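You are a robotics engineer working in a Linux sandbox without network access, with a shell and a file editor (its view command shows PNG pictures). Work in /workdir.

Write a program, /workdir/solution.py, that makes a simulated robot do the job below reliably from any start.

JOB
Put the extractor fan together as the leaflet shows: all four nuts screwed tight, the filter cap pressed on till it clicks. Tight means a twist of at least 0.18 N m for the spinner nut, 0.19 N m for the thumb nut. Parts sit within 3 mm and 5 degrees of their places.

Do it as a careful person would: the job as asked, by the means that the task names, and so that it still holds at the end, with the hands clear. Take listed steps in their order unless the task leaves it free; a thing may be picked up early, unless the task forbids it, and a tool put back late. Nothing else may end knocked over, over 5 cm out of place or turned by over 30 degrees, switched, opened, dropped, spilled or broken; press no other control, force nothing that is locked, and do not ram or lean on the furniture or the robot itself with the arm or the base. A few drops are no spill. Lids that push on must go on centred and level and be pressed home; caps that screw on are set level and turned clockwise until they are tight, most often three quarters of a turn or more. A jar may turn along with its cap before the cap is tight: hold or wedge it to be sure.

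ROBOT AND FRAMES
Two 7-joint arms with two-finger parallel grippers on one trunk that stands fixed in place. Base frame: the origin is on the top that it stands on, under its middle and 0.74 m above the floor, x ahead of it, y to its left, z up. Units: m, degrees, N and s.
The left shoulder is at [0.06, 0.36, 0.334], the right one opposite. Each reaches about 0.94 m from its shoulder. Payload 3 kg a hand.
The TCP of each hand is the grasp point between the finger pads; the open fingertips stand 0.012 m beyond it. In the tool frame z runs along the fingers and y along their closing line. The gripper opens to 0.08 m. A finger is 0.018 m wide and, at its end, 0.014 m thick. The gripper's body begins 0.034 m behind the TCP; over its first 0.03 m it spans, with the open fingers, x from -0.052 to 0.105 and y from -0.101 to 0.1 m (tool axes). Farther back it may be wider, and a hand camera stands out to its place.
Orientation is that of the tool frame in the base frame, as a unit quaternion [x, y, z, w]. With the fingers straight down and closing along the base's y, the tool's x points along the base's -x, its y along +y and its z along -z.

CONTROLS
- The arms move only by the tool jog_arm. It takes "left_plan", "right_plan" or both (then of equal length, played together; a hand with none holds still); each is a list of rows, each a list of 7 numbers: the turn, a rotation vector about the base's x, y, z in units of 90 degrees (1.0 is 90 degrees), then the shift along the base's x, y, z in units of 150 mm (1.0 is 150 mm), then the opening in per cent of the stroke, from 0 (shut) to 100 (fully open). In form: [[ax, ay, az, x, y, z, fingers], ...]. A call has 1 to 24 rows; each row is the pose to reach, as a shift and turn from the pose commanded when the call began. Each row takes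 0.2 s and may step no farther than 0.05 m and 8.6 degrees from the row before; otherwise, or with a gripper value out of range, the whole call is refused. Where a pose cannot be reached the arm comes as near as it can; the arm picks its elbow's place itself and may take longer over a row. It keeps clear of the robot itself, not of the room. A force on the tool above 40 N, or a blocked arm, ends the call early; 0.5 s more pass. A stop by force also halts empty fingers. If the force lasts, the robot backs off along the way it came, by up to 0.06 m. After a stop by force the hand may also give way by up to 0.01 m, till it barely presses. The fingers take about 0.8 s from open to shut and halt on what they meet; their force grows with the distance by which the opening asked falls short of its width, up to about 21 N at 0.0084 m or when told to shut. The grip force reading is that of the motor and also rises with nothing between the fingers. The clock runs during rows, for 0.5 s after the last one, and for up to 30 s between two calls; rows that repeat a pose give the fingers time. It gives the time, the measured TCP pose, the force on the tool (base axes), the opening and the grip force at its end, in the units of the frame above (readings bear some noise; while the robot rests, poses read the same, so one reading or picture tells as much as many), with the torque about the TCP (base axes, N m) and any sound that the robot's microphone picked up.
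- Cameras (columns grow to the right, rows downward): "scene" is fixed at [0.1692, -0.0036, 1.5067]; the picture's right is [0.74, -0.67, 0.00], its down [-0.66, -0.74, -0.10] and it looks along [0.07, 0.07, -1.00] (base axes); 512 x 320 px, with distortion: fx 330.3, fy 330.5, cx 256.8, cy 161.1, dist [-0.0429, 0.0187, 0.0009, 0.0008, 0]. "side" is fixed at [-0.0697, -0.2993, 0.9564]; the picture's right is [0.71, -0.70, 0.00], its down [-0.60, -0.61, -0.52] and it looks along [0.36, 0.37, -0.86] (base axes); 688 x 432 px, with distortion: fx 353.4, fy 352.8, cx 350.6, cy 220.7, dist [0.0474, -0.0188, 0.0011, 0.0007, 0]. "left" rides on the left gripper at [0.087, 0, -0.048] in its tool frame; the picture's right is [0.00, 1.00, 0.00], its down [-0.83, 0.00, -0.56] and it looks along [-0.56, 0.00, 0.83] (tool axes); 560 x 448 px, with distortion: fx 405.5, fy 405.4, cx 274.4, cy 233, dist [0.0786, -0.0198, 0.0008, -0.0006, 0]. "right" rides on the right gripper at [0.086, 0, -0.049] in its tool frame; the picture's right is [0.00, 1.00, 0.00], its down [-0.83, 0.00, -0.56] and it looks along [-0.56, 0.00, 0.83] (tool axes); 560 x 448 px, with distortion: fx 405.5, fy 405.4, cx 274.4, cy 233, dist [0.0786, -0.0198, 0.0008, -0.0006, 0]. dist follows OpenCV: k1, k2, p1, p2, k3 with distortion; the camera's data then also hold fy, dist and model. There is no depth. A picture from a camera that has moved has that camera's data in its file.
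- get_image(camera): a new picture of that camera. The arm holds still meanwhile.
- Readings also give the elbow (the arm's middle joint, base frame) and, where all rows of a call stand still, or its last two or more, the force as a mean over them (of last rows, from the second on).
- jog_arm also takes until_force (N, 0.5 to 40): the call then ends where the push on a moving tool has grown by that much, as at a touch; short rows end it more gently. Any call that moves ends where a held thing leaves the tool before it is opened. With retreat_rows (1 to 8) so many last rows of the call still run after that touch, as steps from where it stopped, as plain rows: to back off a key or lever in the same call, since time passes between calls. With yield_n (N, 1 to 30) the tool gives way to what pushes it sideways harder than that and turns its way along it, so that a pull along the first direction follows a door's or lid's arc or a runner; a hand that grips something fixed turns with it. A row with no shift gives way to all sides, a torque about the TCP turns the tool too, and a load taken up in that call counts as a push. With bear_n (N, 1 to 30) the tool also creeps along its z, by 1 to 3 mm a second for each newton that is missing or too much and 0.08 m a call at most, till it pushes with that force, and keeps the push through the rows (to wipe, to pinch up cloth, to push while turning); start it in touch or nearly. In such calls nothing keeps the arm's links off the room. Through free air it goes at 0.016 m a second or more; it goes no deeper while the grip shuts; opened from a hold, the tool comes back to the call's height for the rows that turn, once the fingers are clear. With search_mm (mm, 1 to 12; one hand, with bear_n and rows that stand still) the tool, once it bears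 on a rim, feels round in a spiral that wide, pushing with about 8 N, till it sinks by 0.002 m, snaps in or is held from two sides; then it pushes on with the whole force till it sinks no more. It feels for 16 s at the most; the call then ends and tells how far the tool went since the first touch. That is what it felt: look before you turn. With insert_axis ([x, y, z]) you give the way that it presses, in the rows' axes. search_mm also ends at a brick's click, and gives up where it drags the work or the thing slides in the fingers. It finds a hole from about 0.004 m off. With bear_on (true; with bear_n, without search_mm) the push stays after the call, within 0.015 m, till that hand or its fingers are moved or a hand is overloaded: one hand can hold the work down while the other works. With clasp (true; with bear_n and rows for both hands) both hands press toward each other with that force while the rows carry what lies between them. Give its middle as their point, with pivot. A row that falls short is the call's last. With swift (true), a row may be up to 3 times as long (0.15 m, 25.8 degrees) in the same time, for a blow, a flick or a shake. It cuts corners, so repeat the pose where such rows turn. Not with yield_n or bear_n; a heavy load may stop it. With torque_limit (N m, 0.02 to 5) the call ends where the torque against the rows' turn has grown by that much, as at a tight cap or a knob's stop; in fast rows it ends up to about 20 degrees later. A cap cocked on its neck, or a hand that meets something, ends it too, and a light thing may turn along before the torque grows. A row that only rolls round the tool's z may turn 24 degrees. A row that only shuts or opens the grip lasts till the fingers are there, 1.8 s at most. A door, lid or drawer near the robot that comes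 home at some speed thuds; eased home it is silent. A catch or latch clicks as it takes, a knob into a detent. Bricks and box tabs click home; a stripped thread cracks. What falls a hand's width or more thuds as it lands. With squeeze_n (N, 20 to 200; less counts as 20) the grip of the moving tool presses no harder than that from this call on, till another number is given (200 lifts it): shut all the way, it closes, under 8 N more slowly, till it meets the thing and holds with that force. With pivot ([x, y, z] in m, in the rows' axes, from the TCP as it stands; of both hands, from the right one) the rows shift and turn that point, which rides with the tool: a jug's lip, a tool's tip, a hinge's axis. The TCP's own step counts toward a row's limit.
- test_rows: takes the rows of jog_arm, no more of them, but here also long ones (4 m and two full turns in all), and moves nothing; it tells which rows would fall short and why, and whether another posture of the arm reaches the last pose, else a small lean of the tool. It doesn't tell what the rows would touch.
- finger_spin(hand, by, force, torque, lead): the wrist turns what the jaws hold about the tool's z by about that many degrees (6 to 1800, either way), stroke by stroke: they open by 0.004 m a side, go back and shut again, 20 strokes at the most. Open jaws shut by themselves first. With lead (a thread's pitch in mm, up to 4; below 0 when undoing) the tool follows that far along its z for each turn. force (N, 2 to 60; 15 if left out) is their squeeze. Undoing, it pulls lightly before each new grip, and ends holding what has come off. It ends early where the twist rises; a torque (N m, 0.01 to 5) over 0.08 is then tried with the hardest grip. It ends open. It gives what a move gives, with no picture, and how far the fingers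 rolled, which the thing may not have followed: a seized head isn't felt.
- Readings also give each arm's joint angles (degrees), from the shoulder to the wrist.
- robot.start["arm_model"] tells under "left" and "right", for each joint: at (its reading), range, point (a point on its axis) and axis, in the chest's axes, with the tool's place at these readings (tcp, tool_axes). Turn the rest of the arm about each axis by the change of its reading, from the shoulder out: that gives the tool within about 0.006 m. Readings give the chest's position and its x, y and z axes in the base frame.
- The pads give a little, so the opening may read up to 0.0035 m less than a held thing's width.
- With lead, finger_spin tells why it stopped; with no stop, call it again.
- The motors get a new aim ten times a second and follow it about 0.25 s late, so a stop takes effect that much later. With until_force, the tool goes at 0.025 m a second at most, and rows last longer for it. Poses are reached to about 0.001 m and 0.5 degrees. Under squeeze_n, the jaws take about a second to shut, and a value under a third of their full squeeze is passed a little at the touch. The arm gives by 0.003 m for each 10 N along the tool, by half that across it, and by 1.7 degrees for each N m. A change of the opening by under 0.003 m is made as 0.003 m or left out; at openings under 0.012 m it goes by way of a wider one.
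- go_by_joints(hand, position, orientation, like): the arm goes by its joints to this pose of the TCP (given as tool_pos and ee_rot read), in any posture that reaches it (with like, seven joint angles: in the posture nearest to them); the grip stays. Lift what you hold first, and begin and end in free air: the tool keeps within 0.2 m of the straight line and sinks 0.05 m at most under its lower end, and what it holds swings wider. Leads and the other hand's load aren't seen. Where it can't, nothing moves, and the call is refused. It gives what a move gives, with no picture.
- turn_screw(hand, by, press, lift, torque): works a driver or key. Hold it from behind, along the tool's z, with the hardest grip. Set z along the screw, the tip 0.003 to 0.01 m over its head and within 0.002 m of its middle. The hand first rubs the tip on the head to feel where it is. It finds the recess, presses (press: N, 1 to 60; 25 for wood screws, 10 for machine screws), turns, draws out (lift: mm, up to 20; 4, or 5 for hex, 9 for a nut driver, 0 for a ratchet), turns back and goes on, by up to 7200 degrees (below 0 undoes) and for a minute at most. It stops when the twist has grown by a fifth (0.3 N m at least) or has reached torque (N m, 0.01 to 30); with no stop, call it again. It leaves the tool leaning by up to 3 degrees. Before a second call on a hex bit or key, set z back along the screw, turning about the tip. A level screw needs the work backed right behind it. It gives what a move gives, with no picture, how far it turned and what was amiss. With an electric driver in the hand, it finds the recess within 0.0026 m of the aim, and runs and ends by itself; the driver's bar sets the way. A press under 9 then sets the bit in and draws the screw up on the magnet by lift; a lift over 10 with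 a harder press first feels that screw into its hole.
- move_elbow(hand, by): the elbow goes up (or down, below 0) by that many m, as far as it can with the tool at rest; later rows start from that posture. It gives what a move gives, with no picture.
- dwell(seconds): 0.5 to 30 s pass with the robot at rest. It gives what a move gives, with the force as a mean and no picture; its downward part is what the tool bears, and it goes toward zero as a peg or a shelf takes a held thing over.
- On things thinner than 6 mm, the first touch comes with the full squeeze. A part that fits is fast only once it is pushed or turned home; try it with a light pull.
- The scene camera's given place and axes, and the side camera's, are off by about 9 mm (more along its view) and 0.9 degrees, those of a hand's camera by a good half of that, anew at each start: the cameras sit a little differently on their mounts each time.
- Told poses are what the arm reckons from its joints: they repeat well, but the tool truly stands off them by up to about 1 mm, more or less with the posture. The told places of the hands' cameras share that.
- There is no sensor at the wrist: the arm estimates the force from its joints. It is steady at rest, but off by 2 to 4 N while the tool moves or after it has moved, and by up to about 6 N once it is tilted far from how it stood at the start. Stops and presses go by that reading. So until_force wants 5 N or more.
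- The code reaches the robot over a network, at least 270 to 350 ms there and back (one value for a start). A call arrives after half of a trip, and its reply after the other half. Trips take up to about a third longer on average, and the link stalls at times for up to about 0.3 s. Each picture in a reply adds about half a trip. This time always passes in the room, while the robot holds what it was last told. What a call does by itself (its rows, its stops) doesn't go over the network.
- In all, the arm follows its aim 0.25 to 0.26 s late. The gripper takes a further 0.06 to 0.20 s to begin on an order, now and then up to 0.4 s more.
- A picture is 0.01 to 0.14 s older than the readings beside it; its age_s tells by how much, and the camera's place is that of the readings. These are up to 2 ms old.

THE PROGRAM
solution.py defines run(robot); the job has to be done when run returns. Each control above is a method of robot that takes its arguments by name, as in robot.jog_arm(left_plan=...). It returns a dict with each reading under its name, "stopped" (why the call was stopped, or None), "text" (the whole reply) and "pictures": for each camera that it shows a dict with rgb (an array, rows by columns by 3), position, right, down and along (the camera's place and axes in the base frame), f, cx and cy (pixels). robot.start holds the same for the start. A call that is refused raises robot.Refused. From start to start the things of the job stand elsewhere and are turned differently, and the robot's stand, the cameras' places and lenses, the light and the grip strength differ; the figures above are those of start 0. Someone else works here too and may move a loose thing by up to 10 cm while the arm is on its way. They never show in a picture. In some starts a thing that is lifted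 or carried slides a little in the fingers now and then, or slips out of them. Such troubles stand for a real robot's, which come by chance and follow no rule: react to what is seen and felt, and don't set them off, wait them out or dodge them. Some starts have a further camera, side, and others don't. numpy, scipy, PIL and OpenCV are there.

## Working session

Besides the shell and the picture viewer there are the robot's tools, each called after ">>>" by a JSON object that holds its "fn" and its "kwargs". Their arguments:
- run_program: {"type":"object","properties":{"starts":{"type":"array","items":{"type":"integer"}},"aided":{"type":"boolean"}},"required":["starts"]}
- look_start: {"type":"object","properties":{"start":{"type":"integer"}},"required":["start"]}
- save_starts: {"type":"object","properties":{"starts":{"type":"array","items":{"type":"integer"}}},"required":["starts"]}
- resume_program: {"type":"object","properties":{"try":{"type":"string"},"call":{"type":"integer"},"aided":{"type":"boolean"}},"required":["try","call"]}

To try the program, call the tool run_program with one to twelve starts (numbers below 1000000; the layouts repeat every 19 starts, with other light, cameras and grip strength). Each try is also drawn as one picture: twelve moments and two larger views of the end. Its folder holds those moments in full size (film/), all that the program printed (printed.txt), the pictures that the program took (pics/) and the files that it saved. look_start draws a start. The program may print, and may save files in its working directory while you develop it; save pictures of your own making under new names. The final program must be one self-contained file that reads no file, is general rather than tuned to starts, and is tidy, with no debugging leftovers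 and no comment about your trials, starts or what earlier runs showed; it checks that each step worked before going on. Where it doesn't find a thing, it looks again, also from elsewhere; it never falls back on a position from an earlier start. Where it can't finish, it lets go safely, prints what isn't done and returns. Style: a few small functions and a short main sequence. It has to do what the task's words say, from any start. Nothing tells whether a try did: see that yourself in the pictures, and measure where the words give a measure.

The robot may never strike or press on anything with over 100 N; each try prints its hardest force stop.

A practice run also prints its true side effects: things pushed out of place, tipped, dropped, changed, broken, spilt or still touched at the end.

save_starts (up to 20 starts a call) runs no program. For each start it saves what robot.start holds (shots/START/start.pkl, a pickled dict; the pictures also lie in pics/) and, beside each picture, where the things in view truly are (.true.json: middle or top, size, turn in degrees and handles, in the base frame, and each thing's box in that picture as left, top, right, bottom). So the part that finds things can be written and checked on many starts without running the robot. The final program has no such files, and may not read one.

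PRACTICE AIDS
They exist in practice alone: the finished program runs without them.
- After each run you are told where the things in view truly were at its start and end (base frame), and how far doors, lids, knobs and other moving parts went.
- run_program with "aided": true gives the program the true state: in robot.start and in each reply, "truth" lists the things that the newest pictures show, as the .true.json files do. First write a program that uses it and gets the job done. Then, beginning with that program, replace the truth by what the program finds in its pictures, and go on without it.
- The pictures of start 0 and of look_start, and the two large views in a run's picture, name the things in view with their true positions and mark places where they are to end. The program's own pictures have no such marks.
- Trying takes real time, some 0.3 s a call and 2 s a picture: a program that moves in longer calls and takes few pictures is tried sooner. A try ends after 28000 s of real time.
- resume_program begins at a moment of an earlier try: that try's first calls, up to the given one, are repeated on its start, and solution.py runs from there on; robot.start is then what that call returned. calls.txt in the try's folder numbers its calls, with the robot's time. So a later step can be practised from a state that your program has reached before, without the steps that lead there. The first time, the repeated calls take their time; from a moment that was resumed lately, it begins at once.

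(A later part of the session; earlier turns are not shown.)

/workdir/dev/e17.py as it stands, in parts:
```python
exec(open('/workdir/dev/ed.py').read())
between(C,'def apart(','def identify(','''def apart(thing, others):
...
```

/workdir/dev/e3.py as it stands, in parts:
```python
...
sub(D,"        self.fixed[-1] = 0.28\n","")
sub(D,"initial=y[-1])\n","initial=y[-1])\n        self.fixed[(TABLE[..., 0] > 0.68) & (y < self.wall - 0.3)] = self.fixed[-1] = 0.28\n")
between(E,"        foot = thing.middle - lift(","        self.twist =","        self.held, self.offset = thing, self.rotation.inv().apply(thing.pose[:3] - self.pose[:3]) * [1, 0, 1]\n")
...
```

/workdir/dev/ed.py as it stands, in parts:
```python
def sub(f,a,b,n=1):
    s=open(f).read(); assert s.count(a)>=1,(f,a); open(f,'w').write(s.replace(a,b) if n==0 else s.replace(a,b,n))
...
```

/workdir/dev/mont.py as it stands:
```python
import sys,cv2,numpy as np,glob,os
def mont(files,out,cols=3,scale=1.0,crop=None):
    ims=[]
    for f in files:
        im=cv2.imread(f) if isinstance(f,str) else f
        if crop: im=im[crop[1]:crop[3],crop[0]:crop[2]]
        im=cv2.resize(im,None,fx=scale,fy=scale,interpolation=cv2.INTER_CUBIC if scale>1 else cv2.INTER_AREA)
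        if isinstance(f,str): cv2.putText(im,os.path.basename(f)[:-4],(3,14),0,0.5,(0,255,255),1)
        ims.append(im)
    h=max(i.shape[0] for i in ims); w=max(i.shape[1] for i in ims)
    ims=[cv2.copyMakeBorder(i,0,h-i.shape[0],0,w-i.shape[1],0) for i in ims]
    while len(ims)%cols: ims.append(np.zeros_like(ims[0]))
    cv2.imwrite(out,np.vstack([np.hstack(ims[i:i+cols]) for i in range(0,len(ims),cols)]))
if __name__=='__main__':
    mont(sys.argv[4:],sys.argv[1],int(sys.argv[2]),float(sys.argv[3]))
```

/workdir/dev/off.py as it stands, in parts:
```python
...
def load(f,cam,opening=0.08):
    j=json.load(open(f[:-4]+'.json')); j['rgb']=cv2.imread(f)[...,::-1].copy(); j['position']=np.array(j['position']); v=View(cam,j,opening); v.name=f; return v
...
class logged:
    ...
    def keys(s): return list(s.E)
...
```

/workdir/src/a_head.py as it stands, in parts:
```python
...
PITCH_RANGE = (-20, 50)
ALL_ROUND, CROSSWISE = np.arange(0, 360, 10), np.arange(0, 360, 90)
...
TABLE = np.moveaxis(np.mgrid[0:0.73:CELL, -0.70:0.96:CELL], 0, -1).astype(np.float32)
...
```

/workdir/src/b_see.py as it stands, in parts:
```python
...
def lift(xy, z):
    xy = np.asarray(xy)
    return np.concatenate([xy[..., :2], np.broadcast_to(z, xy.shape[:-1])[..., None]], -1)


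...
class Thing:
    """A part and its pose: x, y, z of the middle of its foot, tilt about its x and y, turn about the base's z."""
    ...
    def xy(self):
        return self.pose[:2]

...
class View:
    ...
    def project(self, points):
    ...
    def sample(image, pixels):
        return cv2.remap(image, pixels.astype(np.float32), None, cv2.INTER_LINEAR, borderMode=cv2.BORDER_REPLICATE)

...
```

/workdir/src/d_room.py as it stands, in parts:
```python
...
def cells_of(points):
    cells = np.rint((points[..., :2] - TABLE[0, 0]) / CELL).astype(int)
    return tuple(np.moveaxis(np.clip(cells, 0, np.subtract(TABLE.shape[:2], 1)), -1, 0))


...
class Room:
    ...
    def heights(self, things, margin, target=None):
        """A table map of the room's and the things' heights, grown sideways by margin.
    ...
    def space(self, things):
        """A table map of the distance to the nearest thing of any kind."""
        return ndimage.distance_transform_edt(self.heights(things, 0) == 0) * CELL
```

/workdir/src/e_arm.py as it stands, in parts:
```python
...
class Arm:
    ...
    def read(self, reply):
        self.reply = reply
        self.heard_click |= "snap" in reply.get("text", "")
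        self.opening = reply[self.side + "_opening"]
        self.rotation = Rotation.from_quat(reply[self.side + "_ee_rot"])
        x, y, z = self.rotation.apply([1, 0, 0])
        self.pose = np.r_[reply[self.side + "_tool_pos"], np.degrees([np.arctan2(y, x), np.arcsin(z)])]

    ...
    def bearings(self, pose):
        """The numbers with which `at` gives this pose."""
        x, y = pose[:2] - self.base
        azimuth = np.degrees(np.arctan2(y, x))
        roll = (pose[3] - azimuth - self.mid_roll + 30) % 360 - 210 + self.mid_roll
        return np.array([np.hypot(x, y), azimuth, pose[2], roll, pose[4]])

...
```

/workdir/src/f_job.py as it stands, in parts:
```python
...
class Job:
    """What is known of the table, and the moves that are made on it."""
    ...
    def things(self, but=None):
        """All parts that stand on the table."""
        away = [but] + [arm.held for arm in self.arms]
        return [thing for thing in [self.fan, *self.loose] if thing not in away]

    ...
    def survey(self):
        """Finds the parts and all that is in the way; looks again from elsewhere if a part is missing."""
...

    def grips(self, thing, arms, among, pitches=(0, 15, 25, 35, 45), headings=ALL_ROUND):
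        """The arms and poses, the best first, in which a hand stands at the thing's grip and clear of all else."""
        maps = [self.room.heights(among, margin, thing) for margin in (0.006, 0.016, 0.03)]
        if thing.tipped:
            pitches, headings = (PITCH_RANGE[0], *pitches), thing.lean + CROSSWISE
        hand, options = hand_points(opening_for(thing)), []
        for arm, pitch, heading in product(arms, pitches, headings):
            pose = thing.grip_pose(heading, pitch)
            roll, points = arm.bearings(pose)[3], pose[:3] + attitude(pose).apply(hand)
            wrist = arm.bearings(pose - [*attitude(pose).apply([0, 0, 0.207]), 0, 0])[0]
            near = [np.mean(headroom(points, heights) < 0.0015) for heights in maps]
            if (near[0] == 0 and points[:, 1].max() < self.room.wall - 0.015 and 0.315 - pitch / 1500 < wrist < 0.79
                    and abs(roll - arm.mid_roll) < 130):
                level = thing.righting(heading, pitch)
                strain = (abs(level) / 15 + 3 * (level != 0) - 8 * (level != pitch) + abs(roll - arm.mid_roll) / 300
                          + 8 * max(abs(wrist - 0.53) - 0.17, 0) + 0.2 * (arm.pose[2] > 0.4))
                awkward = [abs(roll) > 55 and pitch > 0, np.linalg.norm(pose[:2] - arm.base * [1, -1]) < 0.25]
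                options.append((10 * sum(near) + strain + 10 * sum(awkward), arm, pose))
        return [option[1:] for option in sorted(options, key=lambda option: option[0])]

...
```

```bash
cd /workdir && cat src/b_see.py src/c_find.py
```

```text
# ---------------------------------------------------------------- parts and pictures

def polar(radius, angle):
    return np.stack([radius * np.cos(angle), radius * np.sin(angle)], -1)


def lift(xy, z):
    xy = np.asarray(xy)
    return np.concatenate([xy[..., :2], np.broadcast_to(z, xy.shape[:-1])[..., None]], -1)


def spread(tubes):
    return [Tube(*polar(ring, angle), *rest) for ring, *rest in tubes
            for angle in np.radians([0, 120, 240] if ring else [0])]


class Thing:
    """A part and its pose: x, y, z of the middle of its foot, tilt about its x and y, turn about the base's z."""

    def __init__(self, name, pose):
        self.name, self.kind = name, KINDS[name]
        self.pose = np.r_[pose, np.zeros(6 - len(pose))]
        self.edged, self.bulk, self.spokes = spread(self.kind.edged), spread(self.kind.bulk), list(self.kind.spokes)
        self.radius = max(np.hypot(tube.x, tube.y) + tube.outer for tube in self.tubes)
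        self.small, self.keyed = self.radius < 0.02, bool(self.spokes)
        self.at_studs = self.keyed or self.kind.count == 3
        self.slide = self.kind.pin - self.kind.seat

    @property
    def tubes(self):
        return self.edged + self.bulk

    @property
    def xy(self):
        return self.pose[:2]

    @property
    def rotation(self):
        return Rotation.from_rotvec([0, 0, self.pose[5]]) * Rotation.from_rotvec([*self.pose[3:5], 0])

    @property
    def axis(self):
        return self.rotation.apply([0, 0, 1])

    @property
    def tilt(self):
        return np.degrees(np.hypot(*self.pose[3:5]))

    @property
    def lean(self):
        """The heading toward which it is tilted."""
        return np.degrees(np.arctan2(self.axis[1], self.axis[0]))

    @property
    def tipped(self):
        return self.tilt > 0.8

    @property
    def lying(self):
        return self.tipped and self.small

    @property
    def middle(self):
        return self.to_base([0, 0, (self.edged[0].bottom + self.edged[0].top) / 2])

    def grip_pose(self, heading, pitch):
        """The pose in which a hand with this heading and pitch takes it."""
        point = self.to_base([0, 0, self.kind.grip])
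        if self.tilt > 60:
            point = lift(self.middle[:2] + polar(0.004, np.radians(heading)), max(self.middle[2] + 0.005, 0.014))
        return np.r_[point + [0, 0, 0.003 * (pitch != 0)], heading, pitch]

    def righting(self, heading, pitch):
        """The pitch at which a hand that takes it with this heading and pitch is to put it down:
        one that brings it to stand, if there is such a one, or else the same."""
        level = np.clip(pitch + self.tilt * np.cos(np.radians(heading - self.lean)), *PITCH_RANGE)
        return 5 * round(level / 5 if abs(level - pitch) > min(self.tilt, 90) - 28 else pitch / 5)

    def turn_to(self, turn):
        """Turns it about its own axis."""
        self.pose[3:] = *Rotation.from_rotvec([0, 0, self.pose[5] - turn]).apply([*self.pose[3:5], 0])[:2], turn

    def to_base(self, points):
        return self.rotation.apply(points) + self.pose[:3]

    def from_base(self, points):
        return self.rotation.inv().apply(points - self.pose[:3])

    def seat_for(self, name, place):
        """A part of that name as it belongs on this housing; `place` numbers the studs."""
        kind = KINDS[name]
        spot = polar(STUD_RING if kind.count == 3 else 0, np.radians(120 * place))
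        return Thing(name, [*self.to_base([*spot, kind.seat]), 0, 0, self.pose[5]])

    def take_in(self, part):
        """Makes the part a piece of this thing."""
        x, y, z = self.from_base(part.pose[:3])
        for own, added in ((self.edged, part.edged), (self.bulk, part.bulk)):
            own += [Tube(*np.add(tube, [x, y, 0, 0, z, z, 0])) for tube in added]
        self.spokes += [(*shape, top + z) for *shape, top in part.spokes]

    def edges(self, eye):
        """Points and tangents, in the part's frame, of its rims, its spokes and its outline seen from eye."""
        eye = self.from_base(eye)
        points, tangents = [], []
        for x, y, inner, outer, bottom, top, bevel in self.edged:
            step = np.linalg.norm(eye - [x, y, top]) / 120
            for radius, z in {(outer - bevel, top), (outer, top - bevel), (outer, bottom), (inner, top), (inner, bottom)}:
                angle = np.linspace(0, 2 * np.pi, min(int(2 * np.pi * radius / step), 150), endpoint=False)
                points.append(lift([x, y] + polar(radius, angle), z))
                tangents.append(lift(polar(1, angle + np.pi / 2), 0))
            distance = np.hypot(eye[0] - x, eye[1] - y)
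            if distance > outer:
                z = np.arange(bottom + step, top - bevel - step / 2, step / 2)
                for side in (-1, 1):
                    angle = np.arctan2(eye[1] - y, eye[0] - x) + side * np.arccos(outer / distance)
                    points.append(lift([x, y] + polar(outer, angle + 0 * z), z))
                    tangents.append(np.tile([0, 0, 1], (len(z), 1)))
        for number, half, start, end, top in self.spokes:
            for angle, side in product(np.linspace(0, 2 * np.pi, number, endpoint=False), (-half, half)):
                points.append(lift(polar(np.linspace(start, end, 16), angle) + polar(side, angle + np.pi / 2), top))
                tangents.append(lift(polar(np.ones(16), angle), 0))
        return np.vstack(points), np.vstack(tangents)

    def hides(self, points, eye):
        """Which of these points (base frame) lie behind this part."""
        points = self.from_base(points)
        rays, hidden = self.from_base(eye) - points, np.zeros(len(points), bool)
        square = (rays[:, :2] ** 2).sum(1)
        for x, y, inner, outer, bottom, top, bevel in self.tubes:
            off = points[:, :2] - [x, y]
            nearest = -(off * rays[:, :2]).sum(1) / square
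            radii = np.array([[outer - 0.0002], [inner and inner + 0.0002]])
            half = np.sqrt(np.maximum((radii ** 2 - (off ** 2).sum(1)) / square + nearest ** 2, 0))
            ends = np.sort(np.maximum(([[bottom], [top - bevel]] - points[:, 2]) / rays[:, 2], 0), axis=0)
            within = np.clip(nearest + half, *ends) - np.clip(nearest - half, *ends)
            hidden |= within[0] - within[1] > 0.0005
        return hidden


def axes_of(shot):
    return Rotation.from_matrix(np.transpose([shot["right"], shot["down"], shot["along"]]))


class Camera:
    """A hand camera: where the tool is in its frame, the error of its mount and its tint of the wooden top."""

    def __init__(self, shot, tcp, tool):
        self.tcp = axes_of(shot).inv().apply(tcp - shot["position"])
        self.tool = axes_of(shot).inv() * tool
        self.error = np.zeros(6)
        self.wood = 0.0


class View:
    """One picture of a hand camera."""

    def __init__(self, camera, shot, opening):
        self.camera, self.shot = camera, shot
        self.told = axes_of(shot)
        self.tcp = shot["position"] + self.told.apply(camera.tcp)
        self.tool = self.told * camera.tool
        rgb = np.asarray(shot["rgb"], np.float32)
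        self.image = cv2.GaussianBlur(np.sqrt(rgb), (0, 0), 0.7)
        logs = np.log(cv2.GaussianBlur(rgb, (0, 0), 1.0) + 8)
        self.tint, self.light = logs[..., 2] - logs[..., 0], logs.mean(-1)
        self.clear = np.zeros(rgb.shape[:2], np.uint8)
        self.clear[3:-3, 3:-3] = 1
        for side in (-1, 1):
            finger = [(x, side * (opening / 2 + y), z) for x in (-.012, .012)
                      for y, z in ((-.001, .014), (.017, .014), (-.001, -.02), (.035, -.02))]
            outline = cv2.convexHull(self.project(self.tcp + self.tool.apply(finger)).astype(np.int32))
            cv2.fillConvexPoly(self.clear, outline, 0)

    @property
    def eye(self):
        return self.shot["position"] + self.told.apply(self.camera.error[:3])

    def project(self, points):
        axes = (self.told * Rotation.from_rotvec(self.camera.error[3:])).as_matrix()
        local = (points - self.eye) @ axes
        x, y = np.moveaxis(np.clip(local[..., :2] / np.maximum(local[..., 2:], 1e-3), -1.3, 1.3), -1, 0)
        (k1, k2, p1, p2, _), r2, shot = self.shot["dist"], x * x + y * y, self.shot
        gain = 1 + k1 * r2 + k2 * r2 * r2
        return np.stack([(x * gain + 2 * p1 * x * y + p2 * (r2 + 2 * x * x)) * shot["f"] + shot["cx"],
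                         (y * gain + 2 * p2 * x * y + p1 * (r2 + 2 * y * y)) * shot["fy"] + shot["cy"]], -1)

    @staticmethod
    def sample(image, pixels):
        return cv2.remap(image, pixels.astype(np.float32), None, cv2.INTER_LINEAR, borderMode=cv2.BORDER_REPLICATE)

    def from_above(self, z):
        """Tint against the wood, brightness and visibility of the level at height z, cell by cell."""
        pixels = self.project(lift(TABLE, z))
        return (self.sample(self.tint, pixels) - self.camera.wood, self.sample(self.light, pixels),
                self.sample(self.clear, pixels).astype(np.float32))

    def match(self, thing, reach, blockers=()):
        """For the thing's visible edge points: the points, their normals in the picture, and the
        offset and strength of the edge that the picture shows within reach pixels."""
        local, tangents = thing.edges(self.eye)
        points = thing.to_base(local)
        pixels = self.project(points)
        along = self.project(thing.to_base(local + tangents * 1e-3)) - pixels
        keep = (self.sample(self.clear, pixels[None])[0] > 0) & (np.linalg.norm(along, axis=1) > 0.15)
        for other in (thing, *blockers):
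            keep &= ~other.hides(points, self.eye)
        if not keep.any():
            return local[:0], pixels[:0], np.zeros(0), np.zeros(0)
        along = along[keep] / np.linalg.norm(along[keep], axis=1, keepdims=True)
        normals, steps = along[:, ::-1] * [1, -1], np.arange(-reach - 1, reach + 1.1, 0.5)
        line = pixels[keep, None] + steps[:, None] * normals[:, None]
        profile = sum(self.sample(self.image, line + k * along[:, None]) for k in (-1.5, 0, 1.5)) / 3
        slope = np.linalg.norm(profile[:, 2:] - profile[:, :-2], axis=2)
        left, mid, right, steps = slope[:, :-2], slope[:, 1:-1], slope[:, 2:], steps[2:-2]
        score = np.sqrt(mid) * (mid >= left) * (mid > right) * np.exp(-(steps / reach) ** 2)
        best = np.arange(len(mid)), score.argmax(1)
        offset = steps[best[1]] + (left - right)[best] / 4 / np.minimum((left + right - 2 * mid)[best], -1e-6)
        strength = np.clip((mid[best] - 0.2) / 0.6, 0, 1) * (score[best] > 0)
        return local[keep], normals, np.clip(offset, -reach, reach), strength

    def seek(self, thing, blockers):
        """Shifts the thing a little, to where the picture has most contrast across its edges and least
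        along them; gives that contrast."""
        local, normals = self.match(thing, 1, blockers)[:2]
        if len(local) < 20:
            return 0
        some, high = slice(None, None, len(local) // 100 + 1), 3 * (thing.tipped and not thing.lying)
        shifts = CELL * np.mgrid[-15:16, -15:16, -high:high + 1].reshape(3, -1).T
        pixels = self.project(thing.to_base(local[some]) + shifts[:, None])
        across, along = (np.abs(self.sample(self.image, pixels + way) - self.sample(self.image, pixels - way))
                         for way in (2.5 * normals[some], normals[some, ::-1] * [2.5, -2.5]))
        contrast = np.clip((across - along).max(2), -1, 1).mean(1)
        thing.pose[:3] += shifts[contrast.argmax()]
        return contrast.max()


def agreement(thing, views, blockers, reach):
    """For each visible point of the thing's outline, from 0 to 1, how well the pictures show it."""
    offset, strength = map(np.concatenate, zip(*(view.match(thing, reach, blockers)[2:] for view in views)))
    return strength * np.exp(-(offset / (0.7 * reach)) ** 2)


def support(thing, views, blockers=()):
    """How much of the thing's outline the pictures show where its pose puts it, from 0 to 1."""
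    scores = agreement(thing, views, blockers, 1.5)
    return scores.sum() / (len(scores) + 5)


def refine(thing, views, slack, blockers=(), reach=6):
    """Moves the thing's pose onto its edges in the pictures; slack is the play of each of its six numbers."""
    prior, slack = thing.pose.copy(), np.maximum(slack, 1e-7)
    for reach in (reach, reach, (reach + 1) // 2 + 0.5, 2, 1.5):
        pose, rows = thing.pose.copy(), []
        for view in views:
            local, normals, offset, strength = view.match(thing, reach, blockers)
            shifted = []
            for nudge in np.eye(7, 6, -1) * 1e-4:
                thing.pose = pose + nudge
                shifted.append((view.project(thing.to_base(local)) * normals).sum(1))
            thing.pose = pose
            rows.append(np.column_stack([*((s - shifted[0]) / 1e-4 for s in shifted[1:]), offset, strength]))
        rows, change = np.vstack(rows), np.zeros(6)
        slopes, offset, strength = rows[:, :6], rows[:, 6], rows[:, 7]
        for scale in (reach, reach / 2, reach / 3, reach / 4):
            weighted = slopes.T * strength / (1 + ((offset - slopes @ change) / scale) ** 2)
            change = np.linalg.solve(weighted @ slopes + np.diag(slack ** -2.0),
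                                     weighted @ offset + (prior - pose) / slack ** 2)
        thing.pose = pose + change
    return support(thing, views, blockers)


def stand(thing, views, blockers=(), turning=True):
    """Moves and turns the thing onto its edges in the pictures; gives its support there."""
    if thing.lying:
        return refine(thing, views, [.003, .003, 0, 0, 0, .2], blockers)
    slack = [.003, .003, .003, .1, .1] if thing.tipped else [.003, .003, 0, 0, 0]
    fit = refine(thing, views, [*slack, 0], blockers)
    if thing.keyed and turning:
        changes, fits = np.arange(-60, 60, 2), []
        turns = thing.pose[5] + np.radians(changes)
        for turn in turns:
            thing.turn_to(turn)
            fits.append((agreement(thing, views, blockers, 3) - 0.3).sum())
        thing.turn_to(turns[np.argmax(fits + 5 * (changes == 0))])
        fit = refine(thing, views, [*slack, .03], blockers)
    return fit


# ---------------------------------------------------------------- finding parts

def band(image, inner, outer):
    """The mean of a table map over a ring round each cell."""
    size = int(outer / CELL) + 2
    rho = np.hypot(*np.mgrid[-size:size + 1, -size:size + 1]) * CELL
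    ring = np.clip(np.minimum(outer - rho, rho - inner + (inner == 0)) / CELL + 0.5, 0, 1)
    return cv2.filter2D(image, -1, (ring / ring.sum()).astype(np.float32))


def greyness(tint):
    return np.clip(tint / 0.3 - 0.3, 0, 1)


def peaks(scores, least):
    """The cells of a table map's peaks, the highest first."""
    cells = np.argwhere((scores > least) & (scores == ndimage.maximum_filter(scores, 21)))
    return sorted(map(tuple, cells), key=lambda cell: -scores[cell])


def lumps(views, bare):
    """Places on once bare wood where the pictures agree that something small stands or lies."""
    total = seen = 0
    for view in views:
        tint, _, clear = view.from_above(0.012)
        grey, whole = greyness(tint), band(clear, 0, 0.026) > 0.9
        total, seen = total + whole * (band(grey, 0, 0.009) - band(grey, 0.018, 0.026)), seen + whole
    return [TABLE[cell] for cell in peaks(bare * total / (seen + 0.2), 0.55)]


def likeness(view, name):
    """A table map of how much each place looks like the middle of such a part."""
    _, _, outer, _, top, *_ = KINDS[name].edged[0]
    tint, light, clear = view.from_above(top * {"sleeve": 0.5, "spinner nut": 0.75}.get(name, 1))
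    grey = greyness(tint)

    def mean(image, near, far):
        return band(image * clear, near, far) / np.maximum(band(clear, near, far), 0.01)

    if name == "impeller":
        blue = np.clip(tint / 0.3 - 2.7, 0, 1)
        tests = [mean(blue, 0, .02), (mean(blue, .055, .068) - mean(blue, .072, .085)) / 0.45,
                 0.6 + mean(light, .007, .012) - mean(light, 0, .003)]
    elif name == "housing":
        tests = [mean(grey, .080, .096) - 0.7 * mean(grey, .100, .112), 1]
    elif name == "grille":
        tests = [mean(grey, 0, .010), (mean(grey, .074, .079) - mean(grey, .082, .088)) / 0.65,
                 2 - 2 * np.abs(mean(grey, .03, .072) - 0.4) / 0.6]
    elif name == "filter":
        tests = [mean(grey, .030, .068) - mean(grey, .071, .082), 2 - 2 * mean(grey, 0, .012)]
    else:
        face = mean(light, .005, outer - .002)
        hole, dark = face - mean(light, 0, .002), mean(light, outer + .008, outer + .016) - face
        uneven = np.sqrt(np.abs(mean(light ** 2, 0, outer - .004) - mean(light, 0, outer - .004) ** 2))
        tests = [mean(grey, outer / 2, outer - .001) - mean(grey, outer + .002, outer + .008)]
        tests += {"thumb nut": [hole / 0.4, 1.4 - dark / 0.4], "sleeve": [dark / 0.7],
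                  "spinner nut": [2.5 - uneven / 0.1, 2 - dark / 0.3],
                  "cap": [2.2 - uneven / 0.07, 0.4 - dark / 0.4]}[name]
    seen = band(clear, 0, outer + .006) > (0.6 if outer > 0.05 else 0.9)
    return tests[0] * np.prod([np.clip(test, 0, 1) for test in tests[1:]], axis=0) * seen


def sightings(views, name):
    """Pairs of a score and a part of this kind that the pictures seem to show on the table, the best first."""
    maps = np.array([likeness(view, name) for view in views])
    best, found = maps.max(0), []
    for cell in peaks(best, 0.4)[:10]:
        showing = [view for view, scores in zip(views, maps) if scores[cell] > 0.6 * best[cell]]
        thing = Thing(name, TABLE[cell])
        found.append((best[cell] * stand(thing, showing), thing))
    return sorted(found, key=lambda pair: -pair[0])


def apart(thing, others):
    """Whether the thing stands beside the others, and so is not just a hub or a lug of theirs."""
    hubs = [other.to_base([tube.x, tube.y, 0])[:2] for other in others for tube in other.tubes]
    return (all(np.linalg.norm(thing.xy - other.xy) > thing.radius + other.radius - 0.02 for other in others)
            and all(np.linalg.norm(thing.xy - hub) > 0.015 for hub in hubs))


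def identify(views, names, known=()):
    """The parts on the table, other than the known ones, that best fit the pictures: at most one for each name."""
    pairs = [pair for name in dict.fromkeys(names) for pair in sightings(views, name)]
    wanted, things = list(names), []
    for score, thing in sorted(pairs, key=lambda pair: (pair[1].radius < 0.05, -pair[0])):
        if score > 0.25 and thing.name in wanted and apart(thing, [*known, *things]):
            wanted.remove(thing.name)
            things.append(thing)
    return things


def with_fallen(parts, names, spots, fan):
    """The parts, less small ones that are at none of the spots, and with missing small ones at the spots left over."""
    parts = [part for part in parts if not part.small or any(np.linalg.norm(part.xy - spot) < 0.02 for spot in spots)]
    for name in (Counter(names) - Counter(part.name for part in parts)).elements():
        guesses = [Thing(name, spot) for spot in spots]
        parts += [guess for guess in guesses if guess.small and apart(guess, [fan, *parts])][:1]
    return parts


def tipped_postures(thing, view, blockers):
    """The likeliest few of the ways in which the part may have come to rest after a fall."""
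    for tilt in np.radians(TILTS[thing.name]):
        z = max(radius * np.sin(tilt) - height * np.cos(tilt) for *_, outer, bottom, top, bevel in thing.tubes
                for radius, height in ((outer, bottom), (outer, top - bevel), (outer - bevel, top)))
        ways = np.radians(range(0, 360, 15 if thing.small else 30))
        guesses = [Thing(thing.name, [*thing.middle[:2], z, *polar(tilt, way), thing.pose[5]]) for way in ways]
        yield from sorted(guesses, key=lambda guess: -view.seek(guess, blockers))[:4 if thing.small else 2]


def locate(thing, view, blockers, turning=True):
    """Measures how the thing stands, even if it has been moved or has tipped; gives its support there."""
    doubt = 0.07 if thing.small else 0.2
    best = stand(thing, [view], blockers, turning) - doubt * thing.tipped
    if best < 0.48:
        upright = deepcopy(thing)
        upright.pose[2:5] = 0
        view.seek(upright, blockers)
        for guess in [upright, *tipped_postures(thing, view, blockers)]:
            fit = stand(guess, [view], blockers, turning) - doubt * guess.tipped
            if fit > max(best + 0.03, 0.3) and (guess is upright or guess.tilt > 8 or guess.pose[2] > 0.008):
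                best, thing.pose = fit, guess.pose
    return best


def rise_of(seat, fan, view):
    """How far above this seat the picture shows such a part on its pin; None if it shows none there."""
    guesses = [Thing(seat.name, seat.pose + [0, 0, rise, 0, 0, 0])
               for rise in np.arange(0, seat.slide, 0.003)]
    scores = [refine(guess, [view], [.0002, .0002, .003, 0, 0, .003], [fan], reach=4) for guess in guesses]
    best = guesses[np.argmax(scores)]
    bare, covered = agreement(fan, [view], [], 1.5), agreement(fan, [view], [best], 1.5)
    shows_through = (bare.sum() - covered.sum() + 2) / (len(bare) - len(covered) + 4)
    return best.pose[2] - seat.pose[2] if max(scores) > max(1.7 * shows_through, 0.22) else None


def calibrate(camera, views, marks):
    """Finds the error of the camera's mount with which its pictures agree about where the marks are."""
    names, places = [mark.name for mark in marks], np.array([mark.xy for mark in marks])
    for reach in (0.03, 0.004):
        seen = []
        for view in views:
            for thing in identify([view], names):
                misses = np.linalg.norm(places - thing.xy, axis=1) + (np.array(names) != thing.name)
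                if misses.min() < reach:
                    top = thing.edged[0].top
                    seen.append((view, misses.argmin(), top, view.project(lift(thing.xy, top))))
        if len(seen) < len(views):
            raise Mishap("too few parts in sight to calibrate a camera by")

        def misfit(guess):
            camera.error, spots = guess[:6], guess[6:].reshape(-1, 2)
            pixels = [view.project(lift(spots[k], top)) - pixel for view, k, top, pixel in seen]
            return np.r_[np.ravel(pixels), camera.error / 0.03, (spots - places).ravel() / 0.03]

        best = least_squares(misfit, np.r_[camera.error, places.ravel()], loss="soft_l1", f_scale=0.5, x_scale=1e-3).x
        camera.error, places = best[:6], best[6:].reshape(-1, 2)
```

```bash
cd /workdir && ls dev tmp | head -100; cat dev/t40.py; echo -----; cat dev/t24.py; cat dev/ed.py dev/build.sh dev/sum.sh dev/L.sh
```

```text
dev:
L.sh
base.py
base2.py
build.sh
drop.py
drop.sh
e1.py
e10.py
e11.py
e12.py
e13.py
e14.py
e15.py
e16.py
e17.py
e2.py
e3.py
e4.py
e5.py
e6.py
e7.py
e8.py
e9.py
ed.py
geo.py
geo2.py
k.py
kin.py
lay.hook
lay.py
log.py
meas.py
mont.py
off.py
pr.sh
slips.py
sum.sh
surveys.py
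t1.py
t10.py
t11.py
t12.py
t13.py
t14.py
t15.py
t16.py
t17.py
t18.py
t19.py
t2.py
t20.py
t20b.py
t21.py
t22.py
t23.py
t24.py
t25.py
t26.py
t27.py
t28.py
t29.py
t3.py
t30.py
t31.py
t32.py
t33.py
t34.py
t35.py
t36.py
t37.py
t38.py
t39.py
t4.py
t40.py
t41.py
t5.py
t6.py
t7.py
t8.py
t9.py
x1.py

tmp:
a.png
a.txt
b.png
b.txt
cal.pkl
kin0.py
lay.png
m.png
m1.py
m2.png
o1
o2
room19.png
room21.png
room22.png
room23.png
exec(open('/workdir/dev/off.py').read())
class Rb: start=pickle.load(open('/workdir/shots/0/start.pkl','rb'))
for s,n,side in (('028_start65',199,0),('028_start68',219,0),('028_start71',490,0),('028_start81',203,1),('028_start74',232,1)):
    V=logged(f'runs/{s}'); K=V.keys(); views=[V[k] for k in K[:9]]
    job=Job(Rb); job.look_round=lambda:views; job.calibrate_cameras=lambda v:None; job.survey()
    e=V[n].e; job.fan.pose=e['fan']; job.loose=[Thing(*l) for l in e['loose']]
    job.bench=Thing('housing',e['bench']); job.bench.bulk.append(Tube(0,0,0,job.bench.radius+.005,0,.096))
    arm=job.arms[side]; arm.pose=e['pose']; arm.held=min(job.loose,key=lambda t:np.linalg.norm(t.xy-arm.pose[:2])); arm.level=50
    import time; t0=time.time(); arm.level=0; arm.stays_lying=True; arm.twist=np.degrees(arm.held.pose[5])-arm.pose[3]
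    print(s,arm.held.name,arm.held.lying,[(p.xy.round(2).tolist(),np.round(h).tolist()) for (p,h),_ in zip(job.free_places(arm),range(5))],time.time()-t0)
-----
exec(open('/workdir/dev/off.py').read())
import re,time
class Rb: start=pickle.load(open('/workdir/shots/0/start.pkl','rb'))
for s in sys.argv[1:]:
    V=logged(f'runs/{s}'); K=V.keys(); views=[V[k] for k in K[:9]]
    job=Job(Rb); job.look_round=lambda:views; job.calibrate_cameras=lambda v:None
    t0=time.time(); job.survey()
    T=true_things(int(s.split('start')[1])); bad=[(t.name,t.xy.round(3)) for t in job.things() if min(np.linalg.norm(t.xy-u.xy) for u in T if u.name==t.name)>0.01]
    moved=[]
    class A: held=None
    def take(p): moved.append((p.name,[(a.side[0],int(q[4])) for a,q in job.grips(p,job.arms,job.things())[:1]])); return p
    def put(p):
        if p is job.fan: p.pose[:2]=job.bench.xy
    job.take,job.put_down=take,put
    job.set_up(False)
    print(s[-2:],len(job.loose),bad,'bench',job.bench.xy.round(3),[round(float(np.linalg.norm(a.base-job.bench.xy)),2) for a in job.arms],moved,'pitched',[(p.name,int(g[0][1][4]) if g else None) for p in job.loose if p.name not in [m[0] for m in moved] and (not (g:=job.grips(p,job.arms,job.things())) or g[0][1][4])],flush=True)
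def sub(f,a,b,n=1):
    s=open(f).read(); assert s.count(a)>=1,(f,a); open(f,'w').write(s.replace(a,b) if n==0 else s.replace(a,b,n))
def between(f,a,b,new):
    s=open(f).read(); i=s.index(a); j=s.index(b,i+1) if b else len(s); open(f,'w').write(s[:i]+new+s[j:])
A,B,C,D,E,F=['/workdir/src/'+n for n in ('a_head.py','b_see.py','c_find.py','d_room.py','e_arm.py','f_job.py')]
#!/bin/bash
cd /workdir; cat src/*.py > solution.py; [ "$1" = final ] || cat dev/log.py >> solution.py; python3 -c "import ast;ast.parse(open('solution.py').read())"; wc -l solution.py
#!/bin/bash
# one line per run: time, parts done, mishaps
for d in /workdir/runs/$1_*; do echo "$(basename $d) done $(grep -c ' DONE' $d/log.txt) search $(grep -c search_mm $d/log.txt) $(grep END $d/log.txt | cut -c5-)"; grep MISHAP $d/log.txt | cut -c1-110 | sed 's/MISHAP//' | uniq -f2 | head -${2:-6}; grep -E '^[A-Za-z.<]*Error' $d/log.txt; done
#!/bin/bash
awk -v a=$2 -v b=$3 '$1>=a && $1<=b' /workdir/runs/$1/log.txt | sed 's/  */ /g; s/the force on the tool changed by as much as was asked/touch/; s/stopped in row//; s/jog_ //' | { [ "$5" = q ] && cat || sed 's/q \[[^]]*\]//'; } | cut -c1-${4:-200}; echo
```

```bash
cd /workdir && cat > dev/t42.py <<'EOF'
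exec(open('/workdir/dev/off.py').read())
class Rb: start=pickle.load(open('/workdir/shots/0/start.pkl','rb'))
for s in sys.argv[2:]:
    V=logged(f'runs/{s}'); K=V.keys(); views=[V[k] for k in K[:9]]
    job=Job(Rb); job.look_round=lambda:views; job.calibrate_cameras=lambda v:None; job.survey()
    print(s,'wall',round(float(job.room.wall),2),'parts x',min(t.xy[0] for t in job.things()).round(2),max(t.xy[0] for t in job.things()).round(2),'y',min(t.xy[1] for t in job.things()).round(2),max(t.xy[1] for t in job.things()).round(2))
    ys=np.arange(0.8,-0.31,-0.04)
    for x in np.arange(0.70,0.09,-0.03):
        row=''
        for y in ys:
            t=Thing(sys.argv[1],[x,y])
            if job.room.space([])[cells_of(np.array([x,y]))]<t.radius: row+=' #'; continue
            g=job.grips(t,job.arms,[],headings=np.arange(0,360,15))
            row+=' '+('X' if not g else '.' if g[0][1][4]==0 else '-' if g[0][1][4]<0 else str(int(g[0][1][4])//10))
        print(f'{x:.2f}',row)
EOF
python3 - <<'EOF'
exec(open('/workdir/dev/ed.py').read())
sub(D,"TABLE[..., 0] > 0.68","TABLE[..., 0] > 0.70")
sub(F,"pitches=(0, 15, 25, 35, 45), headings","pitches=(-20, 0, 15, 25, 35, 45), headings")
sub(F,"""        if thing.tipped:
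            pitches, headings = (PITCH_RANGE[0], *pitches), thing.lean + CROSSWISE
""","""        if thing.tipped:
            headings = thing.lean + CROSSWISE
""")
EOF
time python3 dev/t42.py "thumb nut" 029_start68 021_start50
```

```text
029_start68 wall 0.89 parts x 0.1 0.58 y -0.13 0.75
0.70  # # # X X # # # # # # # # # # # # # # # # # # # # # # #
0.67  X - - X X # # # # # # # # # # # # # X X X X X # # # # #
0.64  4 . . - X # # # # # # # # # # # # # X X - X X # # # # #
0.61  . . . . - X # # # # # # # # # # # # X 3 . 3 X # # # # #
0.58  . . . . . - # # # # # # # # # # # X . . . . - # # # # #
0.55  . . . . . - # # # # # # # # # # # 4 . . . . . # # # # #
0.52  . . . . . . # # # # # # # # # # # . . . . . . - # # # #
0.49  . . . . . . . . . . . . . . . . . . . . . . . . . . . .
0.46  . . . . . . . . . . . . . . . . . . . . . . . . . . . 1
0.43  . . . . . . . . . . . . . . . . . . . . . . . . . . . .
0.40  . . . . . . . . . . . . . . . . . . . . . . . . . . - X
0.37  . . . . . . . . . . 1 . . . . . . . . . . . . . . - X X
0.34  - . . . . . . . 1 1 1 . . . . . . . . . . . . . . X # #
0.31  - . . . . . . 1 1 1 1 2 . . . . . . . . . . . . . X # #
0.28  - . . . . . 1 1 2 2 2 2 2 2 . . . . . . . . . . . - X X
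0.25  - . . . . 1 1 2 2 3 3 3 3 3 2 2 . . . . . . . . . 4 X #
0.22  X . . . . 1 1 2 3 3 4 4 4 3 3 2 . . . . . . . . . 4 X #
0.19  X - . . 1 1 2 3 3 4 . . . 4 3 3 2 . . . . . . . 2 3 X #
0.16  X - . . 1 1 2 3 4 X X X - - 4 3 2 . . . . . . . 2 3 4 X
0.13  # X . . 1 2 2 3 4 X # # # - 4 3 2 . . . . . . 2 2 3 X X
0.10  # X 4 . 1 2 3 4 X # # # # X - 4 3 2 . . - . . 2 3 4 X X
021_start50 wall 0.79 parts x 0.12 0.47 y -0.1 0.63
0.70  # X X X X X X X # # # # # # # # # # # # # # # # # # # #
0.67  # X X X - - X X X X X # # # # # # # # # # # X X X X # #
0.64  # X X 3 . . . . X X X # # # # # # # # # # # X X X X # #
0.61  # X - . . . . . - X X # # # # # # # # # # # X X X X # #
0.58  # X - . . . . . . - X # # # # # # # # # # # - . . X # #
0.55  # X - . . . . . . . X # # # # # # # # # # # - . . - # #
0.52  # X - . . . . . . . . # # # # # # # # # # # . . . . # #
0.49  # X - . . . . . . . . . . . . . . . . . . . . . . . . .
0.46  # X - . . . . . . . . . . . . . . . . . . . . . . . . .
0.43  # X - . . . . . . . . . . . . . . . . . . . . . . . . .
0.40  # X - . . . . . . . . . . . . . . . . . . . . . . . . .
0.37  # X - . . . . . . . 1 . . . . . . . . . . . . . . . . -
0.34  # X - . . . . . 1 1 1 . . . . . . . . . . . . . . . . -
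0.31  # X - . . . . 1 1 1 1 2 . . . . . . . . . . . . . . . -
0.28  # X - . . . 1 1 2 2 2 2 2 2 . . . . . . . . . . . . . 4
0.25  # X - . . 1 1 2 2 3 3 3 3 3 2 2 . . . . . . . . . 2 2 4
0.22  # X - . . 1 1 2 3 3 4 4 4 3 3 2 . . . . . . . . . 2 3 4
0.19  # X X . 1 1 2 3 3 4 . . . 4 3 3 2 . . . . . . . 2 3 3 4
0.16  # X X . 1 1 2 3 4 X X X - - 4 3 2 . . . . . . . 2 3 4 X
0.13  # X X . 1 2 2 3 X X # # # X 4 3 2 . . . . . . 2 2 3 4 X
0.10  # X X . 1 2 3 4 X # # # # X X 4 3 . . - - - - . 3 4 - X
real	1m55.738s
user	1m55.958s
sys	0m0.321s
```

```bash
cd /workdir && ls runs/029_start68 runs/029_start68/film; grep -n -E "MISHAP|SURVEY" runs/029_start68/log.txt | cut -c1-200 | head -8; python3 - <<'EOF'
import cv2,glob
a=cv2.imread('/workdir/runs/029_start68/pics/000_scene.png')
print(a.shape)
cv2.imwrite('/workdir/tmp/a.png',cv2.resize(a,None,fx=2.5,fy=2.5,interpolation=cv2.INTER_CUBIC))
EOF
```

```text
runs/029_start68:
calls.txt
film
film.png
log.txt
pics
printed.txt
solution.py
views.pkl

runs/029_start68/film:
00_0s.png
01_19s.png
02_45s.png
03_62s.png
04_94s.png
05_117s.png
06_179s.png
07_238s.png
08_313s.png
09_394s.png
10_491s.png
11_576s.png
34:  54  120.4 SURVEY [('housing', [0.321, 0.29]), ('grille', [0.273, 0.557]), ('filter', [0.343, -0.132]), ('impeller', [0.247, 0.083]), ('sleeve', [0.426, 0.583]), ('cap', [0.541, 0.689]), ('sleeve'
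47:  66  173.3 MISHAP the filter slipped out of the fingers
59:  86  207.1 SURVEY [('housing', [0.321, 0.29]), ('grille', [0.273, 0.557]), ('filter', [0.253, -0.126]), ('impeller', [0.247, 0.084]), ('sleeve', [0.361, 0.705]), ('sleeve', [0.426, 0.583]), ('cap'
66:  92  247.0 MISHAP the thumb nut is not where it was
77: 111  280.9 SURVEY [('housing', [0.321, 0.29]), ('grille', [0.273, 0.557]), ('filter', [0.253, -0.126]), ('impeller', [0.246, 0.084]), ('sleeve', [0.361, 0.704]), ('cap', [0.541, 0.689]), ('sleeve'
79: 111  280.9 MISHAP no hand gets at the thumb nut
89: 129  339.5 SURVEY [('housing', [0.321, 0.29]), ('grille', [0.274, 0.557]), ('filter', [0.253, -0.126]), ('impeller', [0.246, 0.084]), ('sleeve', [0.361, 0.705]), ('sleeve', [0.426, 0.583]), ('cap'
91: 129  339.5 MISHAP no hand gets at the thumb nut
(320, 512, 3)
```

View /workdir/tmp/a.png

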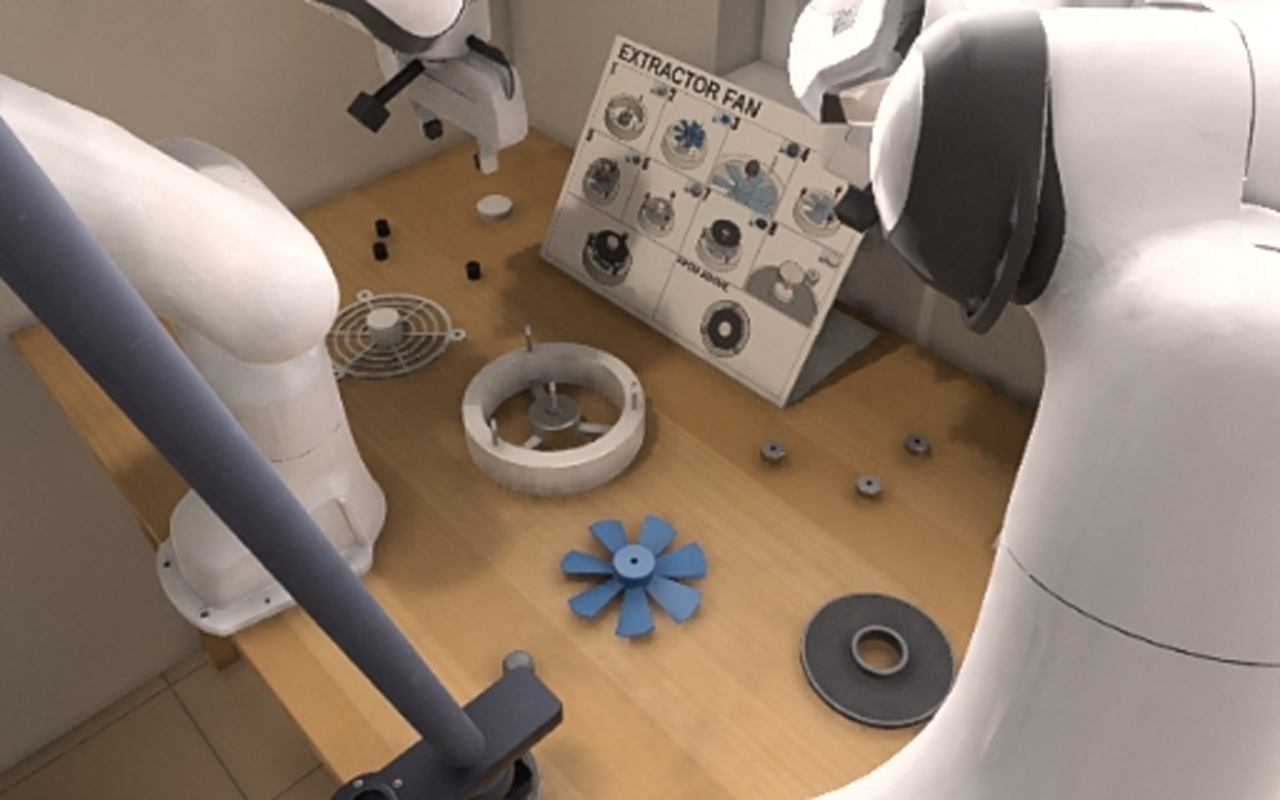

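```bash
cd /workdir && cat > dev/t43.py <<'EOF'
exec(open('/workdir/dev/off.py').read())
class Rb: start=pickle.load(open('/workdir/shots/0/start.pkl','rb'))
ims=[]
for s in sys.argv[1:]:
    V=logged(f'runs/{s}'); K=V.keys(); views=[V[k] for k in K[:9]]
    job=Job(Rb); job.look_round=lambda:views; job.calibrate_cameras=lambda v:None; job.survey()
    rgb=[];w=[]
    for v in views:
        px=v.project(lift(TABLE,0)); c=v.sample(v.clear,px).astype(np.float32)[...,None]; rgb.append(v.sample(np.asarray(v.shot['rgb'],np.float32),px)*c); w.append(c)
    top=(np.sum(rgb,0)/(np.sum(w,0)+1e-3))[...,::-1].astype(np.uint8)
    h=job.room.heights(job.things(),0)
    for lv,col in ((0.001,(0,0,255)),(0.12,(255,0,255)),(0.27,(255,0,0))):
        cs,_=cv2.findContours(np.uint8(h>lv),cv2.RETR_LIST,cv2.CHAIN_APPROX_NONE); top=np.ascontiguousarray(top); cv2.drawContours(top,cs,-1,col,1)
    ims.append(top[::-1,::-1])
cv2.imwrite('/workdir/tmp/a.png',np.vstack([np.hstack(ims[i:i+2]) for i in range(0,len(ims),2)]))
EOF
python3 dev/t43.py 029_start68 021_start50 021_start51 021_start52 021_start53 021_start54
```

```text
(no output)
```

View /workdir/tmp/a.png

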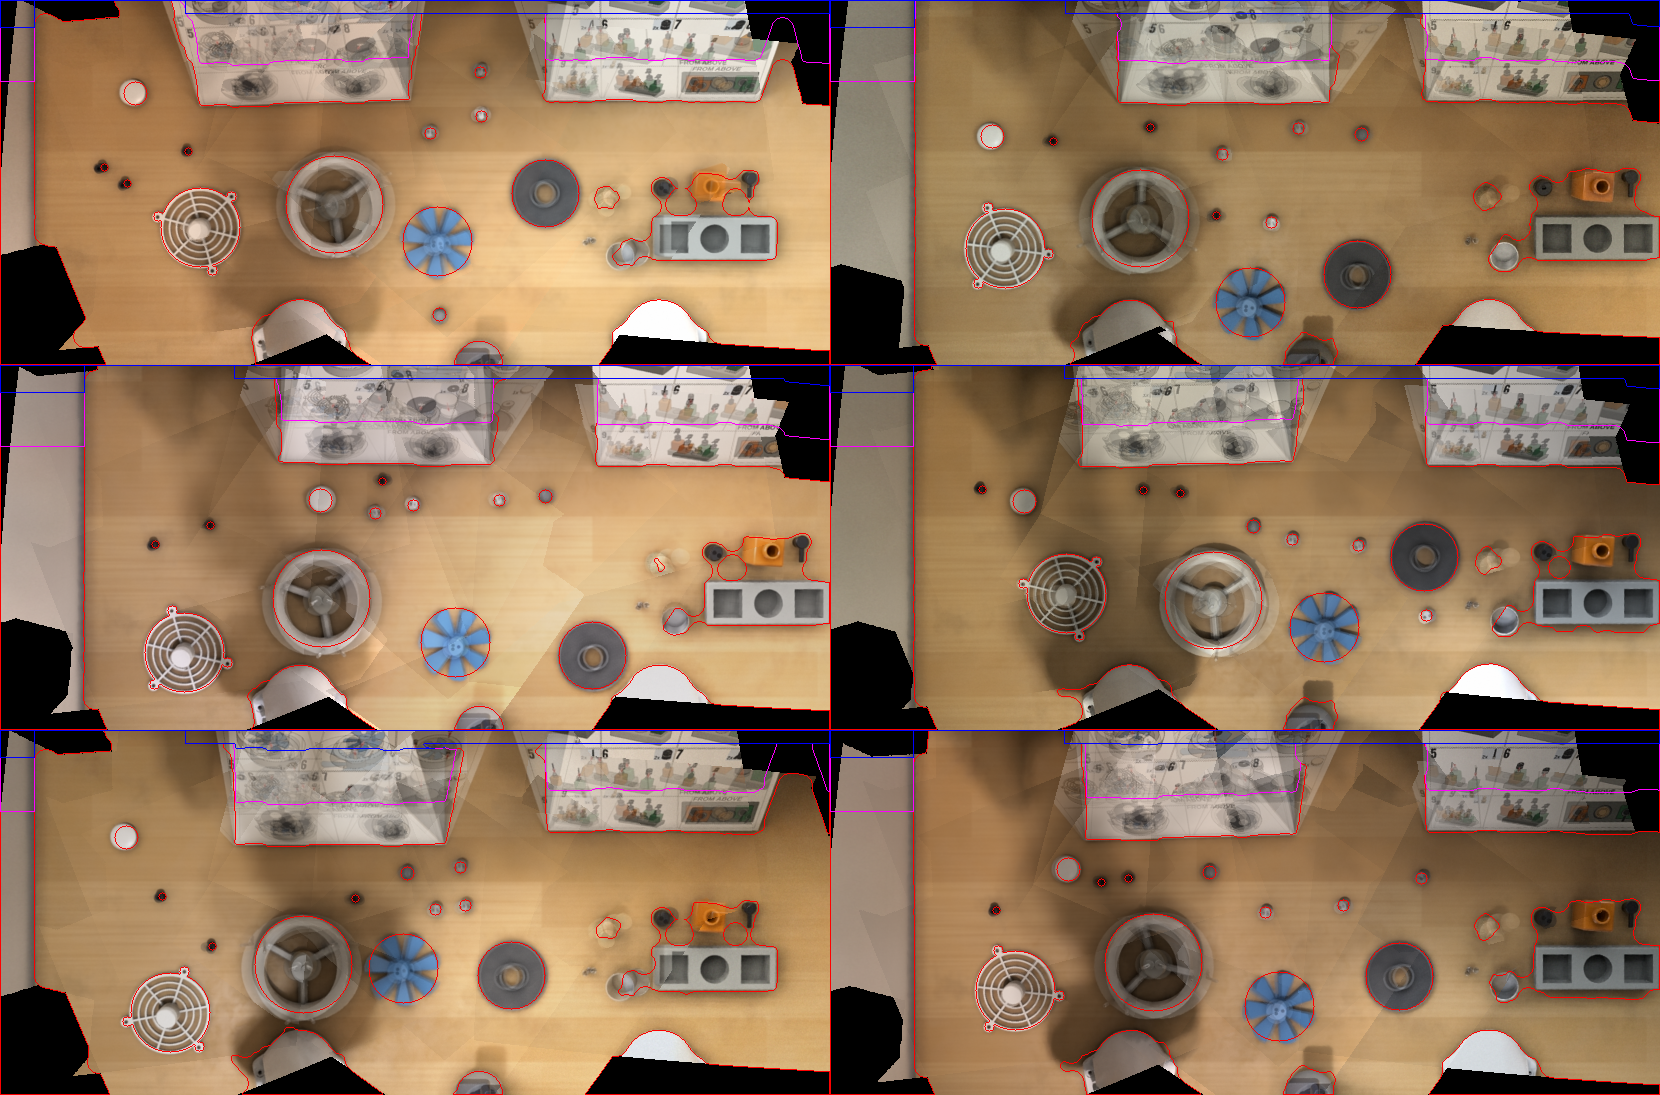

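```bash
cd /workdir && cat > dev/t44.py <<'EOF'
exec(open('/workdir/dev/off.py').read())
class Rb: start=pickle.load(open('/workdir/shots/0/start.pkl','rb'))
s='029_start68'
V=logged(f'runs/{s}'); K=V.keys(); views=[V[k] for k in K[:9]]
job=Job(Rb); job.look_round=lambda:views; job.calibrate_cameras=lambda v:None; job.survey()
ys=np.arange(0.12,-0.13,-0.02); print('    ',' '.join(f'{y*100:3.0f}' for y in ys))
for x in np.arange(0.68,0.55,-0.02):
    row=''
    for y in ys:
        g=job.grips(Thing('thumb nut',[x,y]),job.arms,[])
        row+=' '+('  X' if not g else f'{int(g[0][1][4]):3d}')
    print(f'{x:.2f}'+row)
print([(a.side,a.bearings(p).round(2)) for a,p in job.grips(Thing('thumb nut',[.625,.038]),job.arms,[])[:6]])
EOF
python3 dev/t44.py; grep -n "SURVEY" runs/029_start68/log.txt | tail -1 | cut -c1-700
```

```text
      12  10   8   6   4   2  -0  -2  -4  -6  -8 -10 -12
0.68   X   X   X   X   X   X   X   X   X   X   X   X   X
0.66   X   X   X   X   X   X -20 -20   X   X   X   X   X
0.64   X   X   X   X   X -20 -20 -20   X   X   X   X   X
0.62   X   X   X  45  35   0   0   0  35  45   X   X   X
0.60   X   X  45 -20 -20   0   0   0 -20  45   X   X   X
0.58   X -20   0   0   0   0   0   0   0   0 -20   X   X
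0.56   X -20   0   0   0   0   0   0   0   0 -20 -20   X
[('left', array([   0.65,  -29.68,    0.02, -120.32,   45.  ])), ('left', array([   0.65,  -29.68,    0.02, -110.32,   45.  ])), ('right', array([  0.69,  35.16,   0.02, 174.84,  45.  ])), ('left', array([   0.65,  -29.68,    0.02, -130.32,   45.  ])), ('right', array([  0.69,  35.16,   0.02, 164.84,  45.  ]))]
137: 201  575.2 SURVEY [('housing', [0.321, 0.29]), ('grille', [0.273, 0.557]), ('filter', [0.253, -0.126]), ('impeller', [0.247, 0.084]), ('sleeve', [0.361, 0.705]), ('cap', [0.541, 0.688]), ('sleeve', [0.426, 0.583]), ('thumb nut', [0.623, 0.039]), ('thumb nut', [0.497, -0.004]), ('thumb nut', [0.462, 0.097]), ('sleeve', [0.394, 0.75]), ('spinner nut', [0.101, 0.079])] wall 0.89 [array([ 0.0038,  0.0043, -0.0038,  0.0122, -0.005 , -0.007 ]), array([ 0.0035, -0.0031, -0.0056,  0.0064, -0.0018, -0.0024])]
```

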